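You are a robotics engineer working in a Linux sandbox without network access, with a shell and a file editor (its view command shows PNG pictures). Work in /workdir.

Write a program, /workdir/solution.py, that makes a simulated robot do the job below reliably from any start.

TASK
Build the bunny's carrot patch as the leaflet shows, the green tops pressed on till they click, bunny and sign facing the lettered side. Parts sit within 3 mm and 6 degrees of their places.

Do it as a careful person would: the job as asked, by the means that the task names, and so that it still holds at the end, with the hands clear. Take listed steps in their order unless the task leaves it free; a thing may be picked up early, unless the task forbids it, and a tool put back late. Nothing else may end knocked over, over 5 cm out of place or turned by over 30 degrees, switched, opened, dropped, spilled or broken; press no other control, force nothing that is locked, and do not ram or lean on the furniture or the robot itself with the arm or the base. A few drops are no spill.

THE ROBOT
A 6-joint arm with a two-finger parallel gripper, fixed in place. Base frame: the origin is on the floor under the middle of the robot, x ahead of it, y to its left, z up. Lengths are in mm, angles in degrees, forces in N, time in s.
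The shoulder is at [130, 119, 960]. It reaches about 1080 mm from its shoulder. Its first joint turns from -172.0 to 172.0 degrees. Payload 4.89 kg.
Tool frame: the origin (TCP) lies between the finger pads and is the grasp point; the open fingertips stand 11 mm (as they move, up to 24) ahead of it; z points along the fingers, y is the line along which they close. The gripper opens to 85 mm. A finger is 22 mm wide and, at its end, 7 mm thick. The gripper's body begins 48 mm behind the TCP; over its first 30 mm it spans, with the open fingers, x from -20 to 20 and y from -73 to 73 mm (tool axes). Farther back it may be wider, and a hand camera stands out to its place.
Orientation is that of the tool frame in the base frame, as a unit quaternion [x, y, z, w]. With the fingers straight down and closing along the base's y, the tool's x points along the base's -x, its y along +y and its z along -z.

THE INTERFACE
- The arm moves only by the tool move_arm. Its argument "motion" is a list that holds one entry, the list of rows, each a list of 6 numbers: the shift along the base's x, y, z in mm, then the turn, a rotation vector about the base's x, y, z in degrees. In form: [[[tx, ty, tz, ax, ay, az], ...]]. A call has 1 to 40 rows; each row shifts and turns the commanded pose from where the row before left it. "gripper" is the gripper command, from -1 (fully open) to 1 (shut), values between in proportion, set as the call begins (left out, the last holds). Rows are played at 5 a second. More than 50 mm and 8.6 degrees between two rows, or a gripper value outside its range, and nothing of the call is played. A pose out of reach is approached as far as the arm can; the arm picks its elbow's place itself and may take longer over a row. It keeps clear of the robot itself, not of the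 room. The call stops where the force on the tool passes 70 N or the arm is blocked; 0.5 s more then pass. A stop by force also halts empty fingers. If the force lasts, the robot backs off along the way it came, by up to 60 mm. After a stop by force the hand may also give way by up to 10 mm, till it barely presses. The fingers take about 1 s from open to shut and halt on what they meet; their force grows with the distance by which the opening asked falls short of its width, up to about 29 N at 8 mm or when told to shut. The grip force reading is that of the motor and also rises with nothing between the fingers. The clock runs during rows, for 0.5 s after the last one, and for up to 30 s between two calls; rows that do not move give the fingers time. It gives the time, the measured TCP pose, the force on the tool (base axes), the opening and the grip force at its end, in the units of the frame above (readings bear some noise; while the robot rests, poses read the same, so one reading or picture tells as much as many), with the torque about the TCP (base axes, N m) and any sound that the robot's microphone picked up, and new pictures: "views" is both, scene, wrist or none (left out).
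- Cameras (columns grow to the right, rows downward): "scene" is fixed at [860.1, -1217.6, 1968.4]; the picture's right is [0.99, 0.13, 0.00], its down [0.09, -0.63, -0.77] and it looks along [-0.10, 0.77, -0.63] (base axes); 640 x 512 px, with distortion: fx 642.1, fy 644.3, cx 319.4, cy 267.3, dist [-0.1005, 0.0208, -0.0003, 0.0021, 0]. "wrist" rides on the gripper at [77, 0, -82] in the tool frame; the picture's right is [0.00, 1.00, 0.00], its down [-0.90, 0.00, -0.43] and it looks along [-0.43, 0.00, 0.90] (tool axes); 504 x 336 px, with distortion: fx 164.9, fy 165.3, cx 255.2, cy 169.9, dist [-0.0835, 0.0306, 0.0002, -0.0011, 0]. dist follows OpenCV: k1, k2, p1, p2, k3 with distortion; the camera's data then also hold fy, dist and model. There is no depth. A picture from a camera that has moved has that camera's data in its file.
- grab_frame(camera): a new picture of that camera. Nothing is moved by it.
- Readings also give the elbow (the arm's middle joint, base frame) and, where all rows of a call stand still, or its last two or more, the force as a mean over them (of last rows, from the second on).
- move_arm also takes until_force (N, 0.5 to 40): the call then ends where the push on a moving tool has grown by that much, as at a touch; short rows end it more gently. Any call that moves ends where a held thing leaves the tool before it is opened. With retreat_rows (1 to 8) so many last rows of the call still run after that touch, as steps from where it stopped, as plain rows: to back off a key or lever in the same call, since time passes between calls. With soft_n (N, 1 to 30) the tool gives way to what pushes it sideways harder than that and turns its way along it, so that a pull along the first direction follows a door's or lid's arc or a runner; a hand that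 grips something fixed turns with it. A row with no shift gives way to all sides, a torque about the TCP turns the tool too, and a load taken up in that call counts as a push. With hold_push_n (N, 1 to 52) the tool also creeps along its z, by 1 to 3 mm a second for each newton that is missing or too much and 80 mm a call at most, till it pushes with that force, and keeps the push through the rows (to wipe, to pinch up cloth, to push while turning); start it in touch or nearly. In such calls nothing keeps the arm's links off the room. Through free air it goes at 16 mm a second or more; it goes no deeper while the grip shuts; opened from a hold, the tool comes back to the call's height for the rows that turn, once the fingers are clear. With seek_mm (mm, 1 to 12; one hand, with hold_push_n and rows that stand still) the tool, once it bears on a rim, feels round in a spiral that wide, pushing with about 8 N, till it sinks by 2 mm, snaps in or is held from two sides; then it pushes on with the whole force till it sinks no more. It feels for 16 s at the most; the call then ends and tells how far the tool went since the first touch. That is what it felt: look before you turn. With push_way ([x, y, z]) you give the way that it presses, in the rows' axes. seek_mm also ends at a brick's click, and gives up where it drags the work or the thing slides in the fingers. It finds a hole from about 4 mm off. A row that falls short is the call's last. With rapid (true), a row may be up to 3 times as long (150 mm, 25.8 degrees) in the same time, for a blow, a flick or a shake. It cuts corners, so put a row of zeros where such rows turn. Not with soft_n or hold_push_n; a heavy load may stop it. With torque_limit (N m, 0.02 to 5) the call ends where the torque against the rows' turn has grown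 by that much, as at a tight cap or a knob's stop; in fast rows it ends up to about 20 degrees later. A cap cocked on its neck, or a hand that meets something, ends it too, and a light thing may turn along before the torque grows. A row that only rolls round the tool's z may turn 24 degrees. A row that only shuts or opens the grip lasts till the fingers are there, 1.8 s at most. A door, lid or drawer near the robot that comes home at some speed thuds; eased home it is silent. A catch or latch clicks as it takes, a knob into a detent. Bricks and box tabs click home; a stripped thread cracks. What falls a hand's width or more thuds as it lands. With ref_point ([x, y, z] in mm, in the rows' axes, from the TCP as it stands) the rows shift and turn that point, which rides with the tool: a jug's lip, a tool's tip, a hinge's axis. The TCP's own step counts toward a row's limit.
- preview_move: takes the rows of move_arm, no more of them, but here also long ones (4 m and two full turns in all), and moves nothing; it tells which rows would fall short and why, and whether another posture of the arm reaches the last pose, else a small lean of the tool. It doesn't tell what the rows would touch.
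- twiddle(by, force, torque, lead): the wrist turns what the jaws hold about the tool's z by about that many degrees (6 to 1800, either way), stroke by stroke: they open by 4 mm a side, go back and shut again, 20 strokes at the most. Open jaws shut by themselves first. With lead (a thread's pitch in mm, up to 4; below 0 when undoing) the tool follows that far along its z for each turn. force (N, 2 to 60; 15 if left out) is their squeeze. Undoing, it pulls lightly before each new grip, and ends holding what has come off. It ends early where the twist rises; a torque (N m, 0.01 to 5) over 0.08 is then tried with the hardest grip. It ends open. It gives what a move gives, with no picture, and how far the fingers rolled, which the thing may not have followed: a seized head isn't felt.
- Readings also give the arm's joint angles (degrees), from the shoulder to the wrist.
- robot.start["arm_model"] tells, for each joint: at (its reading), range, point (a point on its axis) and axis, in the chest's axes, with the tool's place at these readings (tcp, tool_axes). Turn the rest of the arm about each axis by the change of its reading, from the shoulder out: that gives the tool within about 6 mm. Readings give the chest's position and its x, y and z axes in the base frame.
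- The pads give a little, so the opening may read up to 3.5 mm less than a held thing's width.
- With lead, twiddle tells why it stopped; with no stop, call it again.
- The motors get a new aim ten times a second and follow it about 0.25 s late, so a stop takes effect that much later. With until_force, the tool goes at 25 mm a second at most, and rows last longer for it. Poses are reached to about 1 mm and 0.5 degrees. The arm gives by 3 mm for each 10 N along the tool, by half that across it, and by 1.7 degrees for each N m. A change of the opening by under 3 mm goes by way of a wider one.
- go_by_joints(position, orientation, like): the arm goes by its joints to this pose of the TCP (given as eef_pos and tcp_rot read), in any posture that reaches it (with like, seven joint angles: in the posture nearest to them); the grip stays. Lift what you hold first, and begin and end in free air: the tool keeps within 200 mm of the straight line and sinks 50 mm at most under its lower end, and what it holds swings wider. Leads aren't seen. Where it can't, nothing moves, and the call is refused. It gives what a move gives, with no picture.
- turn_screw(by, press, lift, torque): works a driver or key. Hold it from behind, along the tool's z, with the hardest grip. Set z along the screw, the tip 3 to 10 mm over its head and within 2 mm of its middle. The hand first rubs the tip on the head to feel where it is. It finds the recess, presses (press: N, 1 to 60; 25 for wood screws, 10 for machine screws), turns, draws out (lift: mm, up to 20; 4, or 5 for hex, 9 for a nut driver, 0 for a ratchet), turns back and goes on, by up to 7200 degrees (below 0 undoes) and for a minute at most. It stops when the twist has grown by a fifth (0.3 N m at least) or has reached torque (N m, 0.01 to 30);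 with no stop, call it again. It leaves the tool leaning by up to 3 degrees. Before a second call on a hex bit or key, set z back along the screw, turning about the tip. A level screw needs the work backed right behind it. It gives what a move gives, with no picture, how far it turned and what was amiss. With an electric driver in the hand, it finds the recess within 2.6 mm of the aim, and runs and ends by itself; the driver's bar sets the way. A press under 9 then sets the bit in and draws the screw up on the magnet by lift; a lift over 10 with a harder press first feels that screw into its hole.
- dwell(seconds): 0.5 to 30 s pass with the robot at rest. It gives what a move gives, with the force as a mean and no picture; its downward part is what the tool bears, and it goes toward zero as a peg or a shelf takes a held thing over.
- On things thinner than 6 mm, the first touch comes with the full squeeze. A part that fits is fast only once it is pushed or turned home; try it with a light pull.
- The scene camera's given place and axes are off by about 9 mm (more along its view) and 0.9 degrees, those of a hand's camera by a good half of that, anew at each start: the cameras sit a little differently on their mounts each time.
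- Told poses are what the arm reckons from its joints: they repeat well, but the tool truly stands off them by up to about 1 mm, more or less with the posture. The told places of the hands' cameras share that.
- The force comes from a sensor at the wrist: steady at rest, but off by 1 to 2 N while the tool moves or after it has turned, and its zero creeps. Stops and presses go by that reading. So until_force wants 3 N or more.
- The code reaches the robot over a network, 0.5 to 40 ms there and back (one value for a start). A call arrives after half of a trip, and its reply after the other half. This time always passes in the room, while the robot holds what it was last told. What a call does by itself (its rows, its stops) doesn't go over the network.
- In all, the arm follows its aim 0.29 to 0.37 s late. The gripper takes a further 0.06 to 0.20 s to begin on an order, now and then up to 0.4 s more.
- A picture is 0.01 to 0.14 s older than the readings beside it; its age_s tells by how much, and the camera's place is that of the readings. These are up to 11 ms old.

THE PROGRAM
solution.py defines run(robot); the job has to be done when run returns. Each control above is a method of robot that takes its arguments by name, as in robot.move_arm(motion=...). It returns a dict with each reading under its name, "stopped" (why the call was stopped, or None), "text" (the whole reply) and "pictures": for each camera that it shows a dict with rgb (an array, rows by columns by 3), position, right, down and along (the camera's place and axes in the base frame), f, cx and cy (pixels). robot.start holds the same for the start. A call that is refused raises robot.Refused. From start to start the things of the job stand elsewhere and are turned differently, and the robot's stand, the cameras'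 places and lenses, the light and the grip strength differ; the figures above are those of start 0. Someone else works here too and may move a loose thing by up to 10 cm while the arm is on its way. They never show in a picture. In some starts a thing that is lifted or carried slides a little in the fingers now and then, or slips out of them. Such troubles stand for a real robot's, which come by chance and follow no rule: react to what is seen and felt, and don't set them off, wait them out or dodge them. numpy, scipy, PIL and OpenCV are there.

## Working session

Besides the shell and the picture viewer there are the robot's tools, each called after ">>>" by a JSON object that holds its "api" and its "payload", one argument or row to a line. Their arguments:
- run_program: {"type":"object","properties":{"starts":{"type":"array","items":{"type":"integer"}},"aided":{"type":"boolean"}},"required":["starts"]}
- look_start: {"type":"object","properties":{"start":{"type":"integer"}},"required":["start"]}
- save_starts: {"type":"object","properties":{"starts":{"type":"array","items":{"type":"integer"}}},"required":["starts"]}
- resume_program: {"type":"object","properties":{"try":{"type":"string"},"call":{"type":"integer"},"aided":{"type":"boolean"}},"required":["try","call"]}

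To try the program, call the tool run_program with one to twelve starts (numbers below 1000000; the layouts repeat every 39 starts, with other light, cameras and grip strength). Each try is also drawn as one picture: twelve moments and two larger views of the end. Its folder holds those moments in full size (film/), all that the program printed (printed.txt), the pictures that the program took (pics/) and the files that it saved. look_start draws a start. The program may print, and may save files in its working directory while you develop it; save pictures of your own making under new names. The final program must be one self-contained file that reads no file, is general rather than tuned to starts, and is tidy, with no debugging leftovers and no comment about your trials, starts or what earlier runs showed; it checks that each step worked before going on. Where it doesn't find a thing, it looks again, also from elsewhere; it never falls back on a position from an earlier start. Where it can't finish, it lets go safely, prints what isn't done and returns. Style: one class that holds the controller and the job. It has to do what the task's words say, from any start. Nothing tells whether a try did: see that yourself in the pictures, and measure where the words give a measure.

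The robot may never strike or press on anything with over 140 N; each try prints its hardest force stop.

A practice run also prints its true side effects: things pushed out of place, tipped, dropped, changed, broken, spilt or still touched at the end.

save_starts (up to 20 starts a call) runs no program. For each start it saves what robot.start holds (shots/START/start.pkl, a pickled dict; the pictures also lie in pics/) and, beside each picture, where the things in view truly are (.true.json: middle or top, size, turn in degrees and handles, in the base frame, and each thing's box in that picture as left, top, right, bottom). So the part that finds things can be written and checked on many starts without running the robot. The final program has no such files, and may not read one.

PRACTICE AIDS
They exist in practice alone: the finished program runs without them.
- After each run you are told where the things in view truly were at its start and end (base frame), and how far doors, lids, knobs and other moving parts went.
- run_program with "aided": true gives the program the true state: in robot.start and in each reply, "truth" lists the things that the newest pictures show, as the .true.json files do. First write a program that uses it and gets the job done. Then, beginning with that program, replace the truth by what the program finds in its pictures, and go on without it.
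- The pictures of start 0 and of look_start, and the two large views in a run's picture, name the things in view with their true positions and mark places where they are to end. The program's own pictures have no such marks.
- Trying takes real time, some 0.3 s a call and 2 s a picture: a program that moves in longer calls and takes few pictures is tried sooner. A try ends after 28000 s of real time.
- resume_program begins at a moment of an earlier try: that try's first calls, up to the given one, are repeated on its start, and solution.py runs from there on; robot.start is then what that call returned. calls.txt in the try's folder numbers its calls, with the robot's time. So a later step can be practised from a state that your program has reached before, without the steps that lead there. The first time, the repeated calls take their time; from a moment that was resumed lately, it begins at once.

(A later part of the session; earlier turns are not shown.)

```bash
cd /workdir; cat src/60_plan* src/70_track*
```

```text
    # ------------------------------------------------------------------ choosing a grasp and a place

    def new_grasp(self, tool, width, cost, firm=False, skew=0, least_gap=LEAST_GAP, play=TAKING_PLAY, slack=3.5):
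        """A tool pose in the part's frame. A firm grasp has the pads on flat faces; a skewed one turns the part."""
        return Record(tool=self.pose(yaw=skew) @ tool, in_hand=np.linalg.inv(tool), width=width, cost=cost, firm=firm,
                      opening=width + play + abs(skew) / 2, least_gap=least_gap, slack=slack)

    def grasps(self, thing, pose):
        """The ways to hold a part at this pose, the best first."""
        grasps, stands_free = [], thing.holder is None and self.tilt_of(pose) < 5
        for (x, z, yaws, width, cost), lean in itertools.product(HOLDS[thing.kind], LEANS):
            skews = SKEWS if stands_free and thing.kind == 'bunny' and width < 15 else (0,)
            for yaw, skew in itertools.product(yaws, skews):
                tool = self.pose(x, 0, z, yaw) @ self.twist(turn=(0, lean, 0)) @ DOWN @ self.pose(z=-PAD_AHEAD)
                grasps.append(self.new_grasp(tool, width, cost + abs(lean) / 4 + 1.5 * abs(skew), width < 15, skew))
        up = pose[2, :3] * (thing.kind in ROUND, 1, 0)
        if np.linalg.norm(up) > 0.5:
            up /= np.linalg.norm(up)
            across = np.array([0, 0, 1.0]) if 'fence' in thing.kind else np.cross(up, (0, 0, 1))
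            for (x, z, width, dip, cost), lean, side in itertools.product(SIDE_HOLDS[thing.kind], SIDE_LEANS, (1, -1)):
                frame, slope = self.pose(x, 0, z), np.tan(np.radians(abs(lean)))
                frame[:3, :3] = np.c_[np.cross(side * across, up), side * across, up]
                corner = np.sign(lean) * (min(dip / slope, 22) - dip * slope) / 2, 0, -dip
                pad = self.pose(np.sign(lean) * 11, 0, -self.finger_tip(width))
                grasps.append(self.new_grasp(frame @ self.twist(corner, (0, lean, 0)) @ DOWN @ pad, width,
                                             cost + abs(abs(lean) - 46) / 10, least_gap=-0.5))
        return sorted(grasps, key=lambda entry: entry.cost)

    def way_cost(self, thing, pose, tool, in_hand, grasp, opening, depth):
        """How awkward it is for the hand to come to the part at this pose, or to leave it, laden or empty."""
        if tool[2, 2] > -0.25 or not self.reachable(tool) or not self.reachable(self.pose(z=depth + 12) @ tool):
            return np.inf
        others, load = self.others(thing), (thing.kind, in_hand)
        if any(self.clearance([tool], width, None, others) < grasp.least_gap for width in (opening, grasp.width)):
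            return np.inf
        laden, empty = self.column(tool, load), self.column(tool, None, DRAW_BACK)
        if not all(self.reachable(step) for step in laden + empty):
            return np.inf
        gap = self.clearance(laden + empty, opening, None, others)
        drawn_in = [step for step in laden if not np.allclose(step[:2, 3], tool[:2, 3])]
        if drawn_in:
            gap = min(gap, self.clearance(drawn_in, opening, load, others))
        itself = [Record(kind=thing.kind, pose=pose)]
        if gap < grasp.least_gap or self.clearance(empty[1:], opening, None, itself) < 1:
            return np.inf
        roll = abs(self.joints_for(tool)[0][5])
        tried = sum(np.linalg.norm(self.row(tool, failed) / np.repeat((12, 20), 3)) < 1 for failed in self.failed_poses)
        return max(0.0, 12 + grasp.least_gap - gap) ** 2 / 6 + 0.3 * len(drawn_in) + roll / 200 + \
            max(0, roll - 150) / 3 + 14 * tried

    def take_cost(self, thing, pose, grasp):
        tool = pose @ grasp.tool
        return grasp.cost + self.way_cost(thing, pose, tool, grasp.in_hand, grasp, grasp.opening, thing.depth)

    @staticmethod
    def seat_pose(seat, place):
        return place.pose if seat.holder is None else seat.holder.pose @ place.pose

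    def place_cost(self, thing, in_hand, grasp, seat, place):
        pose = self.pose(z=place.short) @ self.seat_pose(seat, place)
        return place.short + self.way_cost(thing, pose, pose @ np.linalg.inv(in_hand), in_hand, grasp,
                                           grasp.width + LEAVING_PLAY, seat.depth - place.short)

    def best_place(self, thing, in_hand, grasp, seat, known=None):
        """The easiest of the seat's places for the part so held, and its cost."""
        known, costs = {} if known is None else known, []
        for place in seat.places:
            key = place.short, *(self.seat_pose(seat, place) @ np.linalg.inv(in_hand)).round(2).ravel()
            if key not in known:
                known[key] = self.place_cost(thing, in_hand, grasp, seat, place)
            costs.append(known[key])
        return seat.places[int(np.argmin(costs))], min(costs)

    def plan(self, thing, seat, grasps=None):
        """The best grasp with which the part can be taken and, if there is a seat, set on it; and its cost."""
        best, best_cost, known = None, MOST_COST, {}
        for grasp in self.grasps(thing, thing.pose) if grasps is None else grasps:
            if grasp.cost >= best_cost:
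                break
            cost = self.take_cost(thing, thing.pose, grasp)
            if cost < best_cost and seat is not None:
                cost += self.best_place(thing, grasp.in_hand, grasp, seat, known)[1]
            if cost < best_cost:
                best, best_cost = grasp, cost
        return best, best_cost

    @staticmethod
    def new_seat(holder, poses, depth=0.0, shorts=(0,)):
        """Where a part is to stand: its poses in the holder's frame, and how deep it goes in there.

        Where the hand can't follow it all the way, the part is let go so much short and slides home.
        """
        return Record(holder=holder, depth=depth, places=[Record(pose=pose, short=short) for pose in poses
                                                          for short in shorts])

    def turns(self, pose, step):
        return [pose @ self.pose(yaw=yaw) for yaw in range(0, 360, step)]

    def steps(self):
        """The leaflet's steps in their order: the kind of part, and its seat."""
        def in_bed(kind, x, y, yaw=0, shorts=(0,)):
            rim, depth = (POST_TOP, POST_TOP - BED_TOP) if 'fence' in kind else (BED_TOP, HOLE_DEPTH)
            poses = self.turns(self.pose(x, y, rim - depth, yaw), SYMMETRY[kind])
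            return kind, self.new_seat(self.bed, poses, depth, shorts)

        yield in_bed('long fence', 0, 66)
        yield in_bed('short fence', -100, 0, 90)
        yield in_bed('short fence', 100, 0, 90)
        yield in_bed('sign', *SIGN_HOLE)
        yield in_bed('bunny', *BUNNY_HOLE)
        for hole in CARROT_HOLES:
            yield in_bed('carrot', *hole)
        for carrot in [thing for thing in self.riders(self.bed) if thing.kind == 'carrot']:
            pose = self.pose(z=CARROT_SHOULDER, yaw=self.yaw_of(self.bed.pose) - self.yaw_of(carrot.pose))
            yield 'top', self.new_seat(carrot, self.turns(pose, 18), PEG_LENGTH)
        yield in_bed('long fence', 0, -66, shorts=range(0, 41, 5))

    def bare(self, thing, spots):
        """Which of the spots have the table's green all round them in the overview, wide enough for the part."""
        poses = np.array([self.pose(*spot) for spot in spots])
        masks = [self.open_area(view, self.others(thing)) for view in self.overview]
        ring = self.lathe(((25, 0), (45 + 0.7 * self.shapes[thing.kind].high[0], 0)), 8)
        green = np.min([self.colour_score(self.overview, masks, [('table', 1.0, points)], poses)
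                        for points in ring.reshape(2, 8, 3).transpose(1, 0, 2)], 0)
        return green > 0.55 * green.max()

    def free_spots(self, thing, count):
        """Places on the bare table, well within reach, with the most room round them."""
        spots = self.grid(range(150, 900, 25), range(-850, 851, 25), (self.table,))
        radius = np.linalg.norm(spots[:, :2] - SHOULDER[:2], axis=1)
        spots = spots[(radius > 380) & (radius < 820)]
        room = self.gaps(spots + (0, 0, 10), 0, self.others(thing))
        way = np.linalg.norm(spots - self.bed.pose[:3, 3], axis=1) + np.linalg.norm(spots - thing.pose[:3, 3], axis=1)
        merit = np.where(self.bare(thing, spots) & (room > 40), np.minimum(room, 110) - 0.1 * way, -np.inf)
        chosen = []
        while len(chosen) < count and np.isfinite(merit.max()):
            chosen.append(spots[np.argmax(merit)])
            merit[np.linalg.norm(spots - chosen[-1], axis=1) < 100] = -np.inf
        return [self.pose(*spot) for spot in chosen]

    def has_room(self, thing, pose, holder=None):
        points = self.apply(pose, self.shapes[thing.kind].edges[::4, :3])
        return self.gaps(points, 0, self.others(thing, holder)).min() > 10

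    def rests(self, thing, goals):
        """Seats where a part can be set down to be taken in a better way for its goals, the most helpful first."""
        def seats(holder, poses, depth=0.0):
            frame = np.eye(4) if holder is None else holder.pose
            poses = [pose for pose in poses if self.has_room(thing, frame @ pose, holder)]
            return [self.new_seat(holder, poses, depth)] if poses else []

        spots, onward = self.free_spots(thing, 4), []
        if thing.kind == 'sign':
            onward += seats(self.tray, self.turns(self.pose(*TRAY_SIGN, HOLDER_FLOOR), 180), TRAY_TOP - HOLDER_FLOOR)
        for spot in spots * (thing.kind != 'sign' or thing is self.held):
            onward += seats(None, self.turns(spot, 30))
        if 'fence' in thing.kind:
            half = self.shapes[thing.kind].high[0]
            ends = [self.twist((-26.1 * side, 0, half), (0, 90 * side, 0)) for side in (1, -1)]
            slots = [turned for y, _ in RACK_SLOTS for x in (-25, 25)
                     for turned in self.turns(self.pose(x, y, HOLDER_FLOOR), 180)]
            onward += seats(self.rack, [slot @ end for slot in slots for end in ends], RACK_TOP - HOLDER_FLOOR)
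        yield from onward
        up = (self.command @ thing.in_hand if thing is self.held else thing.pose)[2, :3]
        lying = max(self.stances(thing.kind)[1:], key=lambda stance: stance[2, :3] @ up)
        helpful = [grasp for grasp in self.grasps(thing, lying) if (lying @ grasp.tool)[2, 2] < -0.5 and grasp.cost < 5 and
                   any(self.best_place(thing, grasp.in_hand, grasp, goal)[1] < 15 for goal in goals + onward[::-1])]
        for spot in spots:
            poses = [pose @ lying for pose in self.turns(spot, 30)]
            yield from seats(None, [pose for pose in poses if any(self.take_cost(thing, pose, grasp) < 40 for grasp in helpful)])

    def stances(self, kind):
        """How a part rests on a flat ground at the origin: upright, then on its sides."""
        shape, stances = self.shapes[kind], [np.eye(4)]
        pitch = {'carrot': 85.1, 'top': 85.0}.get(kind, 90.0)
        for yaw in {'carrot': range(0, 360, 15), 'top': range(18, 360, 72)}.get(kind, (0, 180)):
            pose = self.twist(turn=(pitch, 0, 0)) @ self.pose(z=-shape.high[2] / 2, yaw=yaw)
            stances.append(self.pose(z=-self.apply(pose, shape.edges[:, :3])[:, 2].min()) @ pose)
        return stances

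    # ------------------------------------------------------------------ keeping track of things

    def base_of(self, thing):
        return thing if thing.holder is None else self.base_of(thing.holder)

    def middle(self, thing):
        """The frame in the middle of a thing, in its own axes."""
        return self.pose(z=self.shapes[thing.kind].high[2] / 2)

    def level_frame(self, thing):
        """The frame in the middle of a thing that has the axes of the base."""
        frame = self.middle(thing)
        frame[:3, :3] = thing.pose[:3, :3].T
        return frame

    def apart(self, thing, first, second):
        """How far the thing's edges move, at the most, between two poses."""
        points = self.shapes[thing.kind].edges[:, :3]
        return np.linalg.norm(self.apply(first, points) - self.apply(second, points), axis=1).max()

    def refit(self, views, thing, near, wide, pivot=np.eye(4)):
        """Fits a thing close to its estimate, or farther off if the pictures clearly speak for that."""
        def restore(pose, in_hand):
            self.shift(thing, pose)
            thing.in_hand = in_hand

        before = thing.pose, thing.in_hand
        stayed = self.refine(views, thing, near, pivot, reaches=(1.5, 1.5, 1.2, 1.2))
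        close = thing.pose, thing.in_hand
        restore(*before)
        self.align(views, thing, wide, pivot)
        moved = self.refine(views, thing, np.maximum(near, 0.4 * np.array(wide)), pivot, reaches=(2, 1.5, 1.2, 1.2))
        if moved.support > stayed.support + 0.05:
            return moved
        restore(*close)
        return stayed

    def confirm(self, views, thing, near, wide, pivot=np.eye(4)):
        """Fits the thing round its estimate; it is missing if the pictures don't bear that out."""
        before = thing.pose
        fit = self.refit(views, thing, near, wide, pivot)
        if fit.amount < 20 or fit.support < 0.35:
            self.shift(thing, before)
            if fit.amount >= 20 and thing not in self.excused:
                raise Missing(thing)

    def track(self, views, thing):
        """Brings the estimates of a thing, and of what it stands in, up to date."""
        base = self.base_of(thing)
        reach = np.linalg.norm(np.ptp(self.apply(base.pose, self.shapes[base.kind].edges[:, :3]), axis=0)[:2]) / 2
        turn = 0.0 if base.kind == 'carrot' and self.tilt_of(base.pose) < 10 else 45 / reach
        self.confirm(views, base, (0.8, 0.8, 0.3, 0, 0, turn), (5, 5, 0, 0, 0, 4 * turn), self.level_frame(base))
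        if thing is not base:
            turn, lean = {'carrot': 0, 'top': 2}.get(thing.kind, 0.5), 2.5 if thing.kind == 'sign' else 0.3
            self.confirm(views, thing, (0.7, 0.7, 0.2, lean, 0.1, turn), (2.5, 2.5, 0, 2 * lean, 0, 3 * turn))

    def watch(self, view):
        """Checks that the things round the hand still stand where they did."""
        for thing in self.others(self.leaflet, *self.excused):
            if thing.holder is None and np.linalg.norm(thing.pose[:2, 3] - view.tool[:2, 3]) < 280:
                before = thing.pose
                fit = self.refine([view], thing, (2, 2, 0.5, 0, 0, 1), self.level_frame(thing), reaches=(3, 1.5))
                self.shift(thing, before)
                if fit.amount > 40 and fit.support < 0.3:
                    raise Missing(thing)

    def expect_held(self, view):
        """Takes the held part's edges from its shape. Seen edge-on, only those across the picture tell much."""
        thing = self.held
        edges = thing.noted = self.own_edges(view, thing)
        telling = (np.abs(self.edge_geometry(view, thing, edges)[2][:, 1]) > 0.8) | (not thing.grasp.firm)
        if thing.grasp.firm:
            edges[:, 15] *= np.where(telling, 2.0, 0.1)
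        return telling

    def note_held(self, view):
        """Notes where the edges of the part just taken show, so that later pictures can be compared with this one."""
        thing = self.held
        telling = self.expect_held(view)
        if not thing.grasp.firm:
            self.refine([view], thing, (0.5, 0.3, 0.2, 1, 1, 0), self.pad_frame(view.tool))
        points, uv, normal, rate, _ = self.edge_geometry(view, thing, thing.noted)
        miss, strength = self.find_edges(view, uv, normal, thing.noted[:, 12:15], 2.5 if thing.grasp.firm else 1.2)
        seen = telling & (strength > 0.3) & self.in_sight(view, points, [thing])
        shift = np.einsum('nij,nj->ni', np.linalg.pinv(rate), (seen * miss)[:, None] * normal)
        thing.noted[:, :3] += shift @ self.pose_in(view, thing)[:3, :3]

    def pad_frame(self, tool):
        """The frame, on the held part, about which it slides and turns between the pads."""
        pads = np.linalg.inv(self.held.in_hand) @ self.pose(z=PAD_AHEAD)
        pads[:3, :3] = (tool @ self.held.in_hand)[:3, :3].T @ self.upright(tool)
        return pads

    def track_held(self, view):
        """Follows the held part as it slides or turns in the fingers, and tells whether it has."""
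        thing, before = self.held, self.held.in_hand
        free = np.array([1, 0.4, 1, 0.05, 1, 0.05] if thing.grasp.firm else [1, 1, 1, 1, 1, 0.3])
        pads = self.pad_frame(view.tool)
        fit = self.refit([view], thing, free * (0.3, 0.2, 0.4, 1, 1, 1), free * (1.5, 0.5, 9, 7, 7, 7), pads)
        if fit.support < 0.55:
            best = fit.support + 0.1, thing.in_hand, thing.noted
            for x, z, turn in itertools.product((0, -6, 6), range(0, -36, -7), range(-28, 29, 7)):
                thing.in_hand = before
                self.nudge(thing, np.array([x, 0, z, 0, turn, 0.0]), pads)
                self.expect_held(view)
                pivot = self.pad_frame(view.tool)
                self.align([view], thing, free * (3.5, 0, 4, 4, 4, 0), pivot, 300)
                slid = self.refine([view], thing, free * (2, 0.3, 3, 3, 3, 1), pivot, reaches=(2, 1.2))
                merit = slid.support * min(1.0, slid.amount / max(0.6 * fit.amount, 10)) - (abs(x) + abs(turn) - z) / 800
                if merit > best[0]:
                    best = merit, thing.in_hand, thing.noted
            _, thing.in_hand, thing.noted = best
        return self.apart(thing, before, thing.in_hand) > 2

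    @staticmethod
    def upright(tool):
        """Axes with y along the line on which the fingers close and z as near upright as may be."""
        x = np.cross(tool[:3, 1], (0, 0, 1))
        x /= np.linalg.norm(x)
        return np.c_[x, tool[:3, 1], np.cross(x, tool[:3, 1])]

    def front_shown(self, views, thing):
        """From -1 to 1: whether the pictures show the sign's writing or the bunny's belly on its -y side."""
        votes, amount = 0.0, 0.3
        for view in views:
            sight = self.apply(np.linalg.inv(thing.pose), self.eye(view)[:3, 3]) - (0, 0, 80)
            distance = np.linalg.norm(sight)
            if abs(sight[1]) < 0.3 * distance or distance > 480:
                continue
            y = (np.sign(sight[1]) * self.shapes[thing.kind].high[1],)
            if thing.kind == 'bunny':
                mark, tint = self.grid((-4, 4), y, (42, 48, 54)), np.array([-0.6, 1.0, 2.8])
                ground = np.vstack([self.grid((-6, 6), y, (20, 72)), self.grid((-18, 18), y, (50,))])
            else:
                mark, tint = self.grid(range(-15, 16, 6), y, (109, 112, 118, 121)), np.array([0.9, -2.0, -2.4])
                ground = self.grid((-26, 26), y, (108, 115, 122))
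            mark, ground = self.apply(thing.pose, mark), self.apply(thing.pose, ground)
            if self.in_sight(view, np.vstack([mark, ground]), [thing]).all():
                hues = self.hues(view)
                step = self.sample(hues, self.project(view, mark)).mean(0) - \
                    self.sample(hues, self.project(view, ground)).mean(0)
                weight = abs(sight[1]) / distance * (300 / distance) ** 2
                votes -= np.sign(sight[1]) * weight * np.clip(3 * (step @ tint - 0.5), -1, 1)
                amount += weight
        return votes / amount

    def find_front(self, thing):
        """Looks at the part's faces and, if they tell, turns its estimate so that -y is its front."""
        middle, views = self.apply(thing.pose, (0, 0, 80)), []
        for side, slope in ((1, 45), (-1, 45), (1, 30), (-1, 30)):
            way = side * thing.pose[:3, 1]
            if abs(way[2]) > 0.6:
                heading, slope = self.bearing(middle) + side * slope, 15
            else:
                heading = np.degrees(np.arctan2(way[1], way[0]))
            view = self.view_of(middle, heading + np.array([0, 25, -25, 45, -45]), slope, 230)
            if view is not None:
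                views.append(view)
                self.track([view], thing)
            vote = self.front_shown(views, thing)
            if abs(vote) > 0.5:
                break
        if vote < 0:
            thing.pose = thing.pose @ self.pose(yaw=180)
        thing.front_known = abs(vote) > 0.2
```

```bash
cd /workdir; cat src/75_lost* src/80_handle*
```

```text
    # ------------------------------------------------------------------ finding what fell or was moved

    def views_round(self, point, turns=(-100, 0, 100), slope=25.0):
        """Pictures of a place from several sides."""
        views = [self.view_of(point, self.bearing(point) + turn * np.array([1, 0.7, 0.4, 0]), slope, 260) for turn in turns]
        return [view for view in views if view is not None]

    @staticmethod
    def map_cells(points):
        return (points[..., 1::-1] + (1400, 200)) / 2

    def relief(self, thing):
        """A map of how high the other things stand on the table."""
        heights = np.zeros((900, 1400), np.float32)
        bodies = [self.apply(other.pose, body.corners) for other in self.others(thing, self.leaflet)
                  for body in self.shapes[other.kind].solids]
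        for corners in sorted(bodies, key=lambda body: body[:, 2].max()):
            outline = cv2.convexHull(self.map_cells(corners).round().astype(np.int32))
            cv2.fillConvexPoly(heights, outline, corners[:, 2].max() - self.table)
        return heights

    def landed(self, thing, poses, heights):
        """The poses, each raised or lowered till the part touches what lies beneath it."""
        edges, poses = self.shapes[thing.kind].edges, poses.copy()
        points = edges[::len(edges) // 150 + 1, :3] @ poses[:, :3, :3].transpose(0, 2, 1) + poses[:, None, :3, 3]
        ground = self.table + self.sample(heights, self.map_cells(points), cv2.INTER_NEAREST)
        poses[:, 2, 3] += np.max(ground - points[..., 2], 1)
        return poses

    def fallen_poses(self, views, thing, centre, radius, count=6):
        """The likeliest poses, by colour, of a part that stands, lies or leans anywhere within a circle."""
        probes = [probe for probe in self.shapes[thing.kind].probes if probe[0] != 'table']
        screens = [other for other in self.things if other is not thing and other.kind not in HOLDERS]
        masks, heights = [self.open_area(view, screens) for view in views], self.relief(thing)
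        colour, _, local = probes[0]
        offsets = np.arange(-radius, radius + 1, 7.0)
        cells = self.grid(offsets + centre[0], offsets + centre[1], self.table + np.array([8, 32, 58]))
        cells = cells[self.gaps(cells, 0, [self.leaflet]) > 3]
        seen = self.colour_at(views, masks, colour, cells, 3)
        cells = cells[self.random.choice(len(cells), 60000, p=seen ** 3 / np.sum(seen ** 3))]
        stances = np.array(self.stances(thing.kind))
        poses = stances[self.random.integers(1, len(stances), len(cells)) * (self.random.random(len(cells)) > 0.15)]
        tips = self.random.normal(size=(len(cells), 3)) * (1, 1, 0) * self.random.choice((0, 0, 12, 30), (len(cells), 1))
        yaws = self.random.uniform(0, 360, (len(cells), 1)) * (0, 0, 1)
        turns = Rotation.from_rotvec(yaws, degrees=True) * Rotation.from_rotvec(tips, degrees=True)
        poses[:, :3, :3] = turns.as_matrix() @ poses[:, :3, :3]
        poses[:, :3, 3] = cells - poses[:, :3, :3] @ local[0]
        poses = self.landed(thing, poses, heights)
        found = []
        for pose in self.distinct(poses, self.colour_score(views, masks, probes, poses), local, 4 * count, 15):
            for scale in (1.0, 1.0, 0.7, 0.5, 0.3):
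                tries = self.landed(thing, self.scatter(pose, scale * np.array([5, 5, 0, 6, 6, 6]), 150, local[0]), heights)
                scores = self.colour_score(views, masks, probes, tries)
                pose = tries[np.argmax(scores)]
            found.append((scores.max(), pose))
        scores, poses = map(np.array, zip(*found))
        return self.distinct(poses[scores > 0.3], scores[scores > 0.3], local, count, 8)

    @staticmethod
    def distinct(poses, scores, local, count, gap):
        """The best of the poses that differ, at the given points of the part, by so much."""
        points = local @ poses[:, :3, :3].transpose(0, 2, 1) + poses[:, None, :3, 3]
        chosen, scores = [], scores.copy()
        while len(chosen) < count and np.any(scores > 0):
            best = np.argmax(scores)
            chosen.append(poses[best])
            scores[np.linalg.norm(points - points[best], axis=2).max(1) < gap] = 0
        return chosen

    def leeway(self, thing, shift):
        """The spread of a free fit about the part's middle that moves its edges by about so much."""
        half = self.shapes[thing.kind].high * (1, 1, 0.5)
        levers = np.sqrt(half @ half - half ** 2)
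        return np.r_[shift, shift, shift, np.degrees(shift / levers) * (1, 1, thing.kind != 'carrot')]

    def sinking(self, thing):
        """How deep the part's estimate lies in the table or in a holder. One that stands may be in a hole."""
        points, fence = self.apply(thing.pose, self.shapes[thing.kind].edges[:, :3]), 'fence' in thing.kind
        stands = abs(thing.pose[2, 1]) < 0.25 if fence else thing.pose[2, 2] > 0.95
        gaps = [self.block_gaps(points, holder.pose, self.shapes[holder.kind].blocks[0])
                for holder in (self.bed, self.rack, self.tray) if not stands or fence != (holder is self.rack)]
        return -np.min(gaps + [points[:, 2] - self.table])

    def best_fit(self, views, thing, poses, shift):
        """Fits the part freely from each of the poses, keeps the best, and gives its merit."""
        pivot, spread = self.middle(thing), self.leeway(thing, shift)
        probes = [probe for probe in self.shapes[thing.kind].probes if probe[0] != 'table']
        screens = [other for other in self.things if other is not thing and other.kind not in HOLDERS]
        masks, fits = {id(view): self.open_area(view, screens) for view in views}, [(0.0, thing.pose)]
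        for thing.pose in poses:
            near, last = self.nearest(views, thing, 4), 0.0
            for _ in range(5):
                self.align(near, thing, spread, pivot, 1000)
                fit = self.refine(near, thing, spread, pivot)
                if self.sinking(thing) > 1:
                    thing.pose = self.pose(z=self.sinking(thing)) @ thing.pose
                    fit = self.refine(near, thing, (2, 2, 0, 0, 0, 2), self.level_frame(thing))
                colour = self.colour_score(near, [masks[id(view)] for view in near], probes, thing.pose[None])[0]
                merit = fit.support * colour ** 0.3 * fit.amount / (fit.amount + 10) * (self.sinking(thing) < 4)
                fits.append((merit, thing.pose))
                if fits[-1][0] < last + 0.01:
                    break
                last = fits[-1][0]
        merit, thing.pose = max(fits, key=lambda entry: entry[0])
        return merit

    def look_alikes(self, thing):
        """The part's pose, and others that show nearly the same: turned end for end, or off by a picket."""
        middle = self.middle(thing)
        poses = [thing.pose, thing.pose @ middle @ self.twist(turn=(0, 180, 0)) @ np.linalg.inv(middle)]
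        if 'fence' in thing.kind:
            poses += [pose @ self.pose(x) for pose in poses for x in (-19, 19)]
        if thing.kind == 'top':
            poses += [pose @ self.pose(yaw=yaw) for pose in poses for yaw in (-24, 24)]
        return poses

    def settle(self, views, thing):
        """Makes the estimate of a part exact if it is in one of its seats, or rests flat on the ground."""
        thing.holder, thing.depth, middle = None, 0.0, self.middle(thing)[:3, 3]
        for seat in thing.seats:
            pose = self.seat_pose(seat, seat.places[0])
            turned = self.turns(pose, 5 if thing.kind in ROUND else 180)
            if seat.holder is not None and self.tilt_of(pose) < 5 and \
                    np.linalg.norm(self.apply(pose, middle) - self.apply(thing.pose, middle)) < 4 and \
                    min(self.apart(thing, other, thing.pose) for other in turned) < 10:
                thing.pose, thing.holder, thing.depth = pose, seat.holder, seat.depth
                return
        up = max((stance[2, :3] for stance in self.stances(thing.kind)), key=lambda axis: axis @ thing.pose[2, :3])
        turn = np.degrees(np.cross(thing.pose[:3, :3] @ up, (0, 0, 1)))
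        free, pivot = thing.pose, self.level_frame(thing)
        flat = free @ pivot @ self.twist(turn=turn) @ np.linalg.inv(pivot)
        under = self.sample(self.relief(thing), self.map_cells(self.apply(flat, [middle])), cv2.INTER_NEAREST)[0]
        rise = self.table + under - self.apply(flat, self.shapes[thing.kind].edges[:, :3])[:, 2].min()
        if abs(rise) < 4 and np.linalg.norm(turn) < 2 * self.leeway(thing, 4)[3:5].max():
            loose = self.refine(views, thing, (1, 1, 0.2, 0.5, 0.5, 1), pivot)
            thing.pose = self.pose(z=rise) @ flat
            spin = 0 if thing.kind == 'carrot' and self.tilt_of(flat) < 5 else 3
            if self.refine(views, thing, (2, 2, 0, 0, 0, spin), self.level_frame(thing)).support < loose.support - 0.06:
                thing.pose = free

    def as_seat(self, thing):
        """The seat in which the thing now stands."""
        frame = np.eye(4) if thing.holder is None else thing.holder.pose
        return self.new_seat(thing.holder, [np.linalg.inv(frame) @ thing.pose], thing.depth)

    def examine(self, views, thing, poses):
        """Looks at the part from close by, adds the pictures to the views, and tells whether it has one of the poses."""
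        close = self.views_round((thing.pose @ self.middle(thing))[:3, 3], (-140, -50, 50, 140), 20)
        views += close
        if self.best_fit(close, thing, poses, 3) < 0.3:
            return False
        self.settle(close, thing)
        return True

    def spot(self, views, thing, poses):
        """Tries the poses on the pictures, looks closely at the best, and tells whether the part is there."""
        if self.best_fit(views, thing, poses, 4) < 0.15:
            return False
        self.best_fit(views, thing, self.look_alikes(thing), 4)
        if not self.examine(views, thing, self.look_alikes(thing)):
            return False
        if thing.holder is None:
            thing.front_known = SYMMETRY[thing.kind] != 360
        return True

    def search(self, thing):
        """Looks for a part round its last place, and then farther and farther off."""
        thing.seats = thing.seats[-2:] + [self.as_seat(thing)]
        last, riders = thing.pose, [(rider, self.as_seat(rider)) for rider in self.riders(thing)]
        centre = np.r_[self.apply(last, self.middle(thing)[:3, 3])[:2], self.table + 30]
        hints = [self.pose(z=rise) @ self.seat_pose(seat, seat.places[0]) for seat in thing.seats
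                 for rise in np.arange(0, max(seat.depth - 10, 1), 12)]
        views = self.views_round(centre)
        for radius in (220, 450, 800):
            if self.spot(views, thing, hints + self.fallen_poses(views, thing, centre, radius)):
                for rider, seat in riders:
                    rider.pose = self.seat_pose(seat, seat.places[0])
                return
            thing.pose = last
            for turn in range(0, 360, 60) if radius < 800 else ():
                place = self.apply(self.pose(*centre, turn), (0.9 * radius, 0, 0))
                if 330 < np.linalg.norm(place[:2] - SHOULDER[:2]) < 1150 and abs(self.bearing(place)) < 95:
                    views += self.views_round(place, (0,), 15)
        raise Trouble(f'the {thing.kind} is not to be found')

    def find_again(self, thing):
        """Finds a thing that is not where it was, or where it was only roughly known to be."""
        before = thing.pose
        if thing.kind in HOLDERS:
            views = self.views_round(before[:3, 3], (-120, -40, 40, 120))
            screens = [other for other in self.things if self.base_of(other) is not thing]
            if not self.locate(views, thing, before[:3, 3], 140, self.yaw_of(before) + np.arange(-84, 85, 12), screens):
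                raise Trouble(f'the {thing.kind} is not to be found')
        else:
            self.search(thing)
        thing.lost = False
        if self.apart(thing, before, thing.pose) < 3 and thing.kind in HOLDERS + ('carrot',):
            self.excused.append(thing)

    # ------------------------------------------------------------------ taking and setting parts

    def way_down(self, goal):
        """The poses of the goal's column that lie below the tool, downwards."""
        poses = self.column(goal, self.load())
        return [step for step in poses[:0:-1][1::2] if step[2, 3] < self.command[2, 3] - 5] + poses[:1]

    def take(self, thing, grasp):
        """Grips the part."""
        self.travel(self.column(thing.pose @ grasp.tool, None, DRAW_BACK)[-1])
        self.set_width(grasp.opening)
        view = self.look()
        self.track([view], thing)
        self.watch(view)
        goal = thing.pose @ grasp.tool
        self.failed_poses.append(goal)
        self.go(self.column(goal, None, DRAW_BACK)[:4:-1][1::2] + [self.drawn_back(goal)])
        self.track([self.look()], thing)
        goal = thing.pose @ grasp.tool
        self.follow([self.drawn_back(goal), goal], 5, until_force=6)
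        miss = self.untwist(np.linalg.inv(self.tool()) @ goal)
        if np.linalg.norm(miss[:3]) < 3:
            self.set_width(0)
        if abs(self.reply['width'] - grasp.width) > grasp.slack or np.linalg.norm(miss[:3]) >= 3:
            self.back_off(grasp.opening)
            raise Missing(thing)
        self.failed_poses.pop()
        miss = self.untwist(np.linalg.inv(self.tool()) @ goal)
        thing.seats, thing.grasp = [self.as_seat(thing)], grasp
        thing.in_hand = self.twist(miss[:3] * (1, 0, 1), miss[3:] * (0, 1, 0)) @ grasp.in_hand
        self.held, thing.holder = thing, None
        self.note_held(self.look())

    def back_off(self, width):
        """Opens the fingers so wide and draws them back."""
        self.set_width(width)
        self.go([self.drawn_back(self.command)], 10)

    def aim(self, seat, place, rise=0.0):
        """The tool pose that has the held part so far above its place."""
        return self.pose(z=rise) @ self.seat_pose(seat, place) @ np.linalg.inv(self.held.in_hand)

    def sight(self, seat):
        """Looks at the seat and at the held part. Gives the picture, and whether the part has moved in the fingers."""
        view = self.look()
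        moved = self.track_held(view)
        if seat.holder is not None:
            self.track([view], seat.holder)
        return view, moved

    def hover(self, seat, place):
        """Brings the held part just above a place on the seat that the hand can reach, and gives that place."""
        thing, height = self.held, 0 if place is None else 2
        for _ in range(8):
            if place is not None:
                alike = Record(**{**vars(seat), 'places': [other for other in seat.places if other.pose is place.pose]})
                place, cost = self.best_place(thing, thing.in_hand, thing.grasp, alike)
            if place is None or cost >= MOST_COST:
                (place, cost), height = self.best_place(thing, thing.in_hand, thing.grasp, seat), 0
            if cost >= MOST_COST or height == 3:
                return place if cost < MOST_COST else None
            if height == 0:
                self.travel(self.column(self.aim(seat, place), self.load())[-1])
            elif height == 1 and self.follow(self.way_down(self.aim(seat, place, seat.depth + 18)), until_force=8):
                height = 0
                continue
            view, moved = self.sight(seat)
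            if height == 0:
                self.watch(view)
            height = 3 if height else int(not moved)
        return None

    def lower(self, seat, place, offset):
        """Lowers the held part till it touches. Gives whether it did, and the height then left above its place."""
        def down(*stages):
            poses, last = [], self.command[2, 3] - self.aim(seat, place)[2, 3]
            for rise, step in stages:
                rise = max(rise, place.short or rise)
                if rise < last - 0.1:
                    heights = np.linspace(last, rise, int(np.ceil((last - rise) / step)) + 1)[1:]
                    poses += [self.pose(*offset) @ self.aim(seat, place, height) for height in heights]
                    last = rise
            return self.follow(poses, until_force=4) is not None

        entering, rest = (seat.depth - 7, 1.8), ((5, 4), (-12, 1.8))
        touched = down(entering, *rest) if seat.depth < 30 else down(entering) or down(*rest)
        return touched, self.tool()[2, 3] - self.aim(seat, place)[2, 3]

    def set_down(self, seat):
        """Carries the held part to the seat, lowers it till it stands there, and lets go. Tells whether it did."""
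        thing, place = self.held, None
        snaps = thing.kind == 'top' and seat.holder is not None
        for offset in OFFSETS:
            place = self.hover(seat, place)
            if place is None:
                return False
            chosen = self.new_seat(seat.holder, [place.pose], seat.depth)
            thing.seats = thing.seats[:1] + [chosen] * (not snaps)
            offset = (self.upright(self.command) @ np.r_[offset, 0])[:2]
            self.go([self.pose(*offset) @ self.aim(seat, place, seat.depth + 5)])
            self.clicked = False
            touched, height = self.lower(seat, place, offset)
            if snaps:
                home = self.clicked or (height < seat.depth - 4 and self.press_on())
            else:
                home = height < place.short + 3 if place.short else touched and height < SEATED
            if home:
                self.release(chosen)
                return True
            self.go([self.pose(z=seat.depth + 18 - height) @ self.command], 10)
        self.failed_poses.append(self.aim(seat, place))
        return False

    def press_on(self):
        """Presses the held top on till it clicks, and tells whether it has."""
        for force in (8, 14, 24):
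            if not self.clicked:
                self.follow([self.pose(z=-12) @ self.command], 1, until_force=force)
        return self.clicked

    def release(self, seat):
        thing = self.held
        thing.pose, thing.holder, thing.depth = self.seat_pose(seat, seat.places[0]), seat.holder, seat.depth
        self.held = thing.in_hand = None
        self.back_off(thing.grasp.width + LEAVING_PLAY)

    def check_seated(self, views, thing):
        """Checks that the part is seen in its seat."""
        seat = self.as_seat(thing)
        self.track(views, thing)
        self.shift(thing, self.seat_pose(seat, seat.places[0]))

    def in_seat(self, thing, seat):
        return thing.holder is seat.holder and any(self.apart(thing, thing.pose, self.seat_pose(seat, place)) < 4
                                                   for place in seat.places)
```

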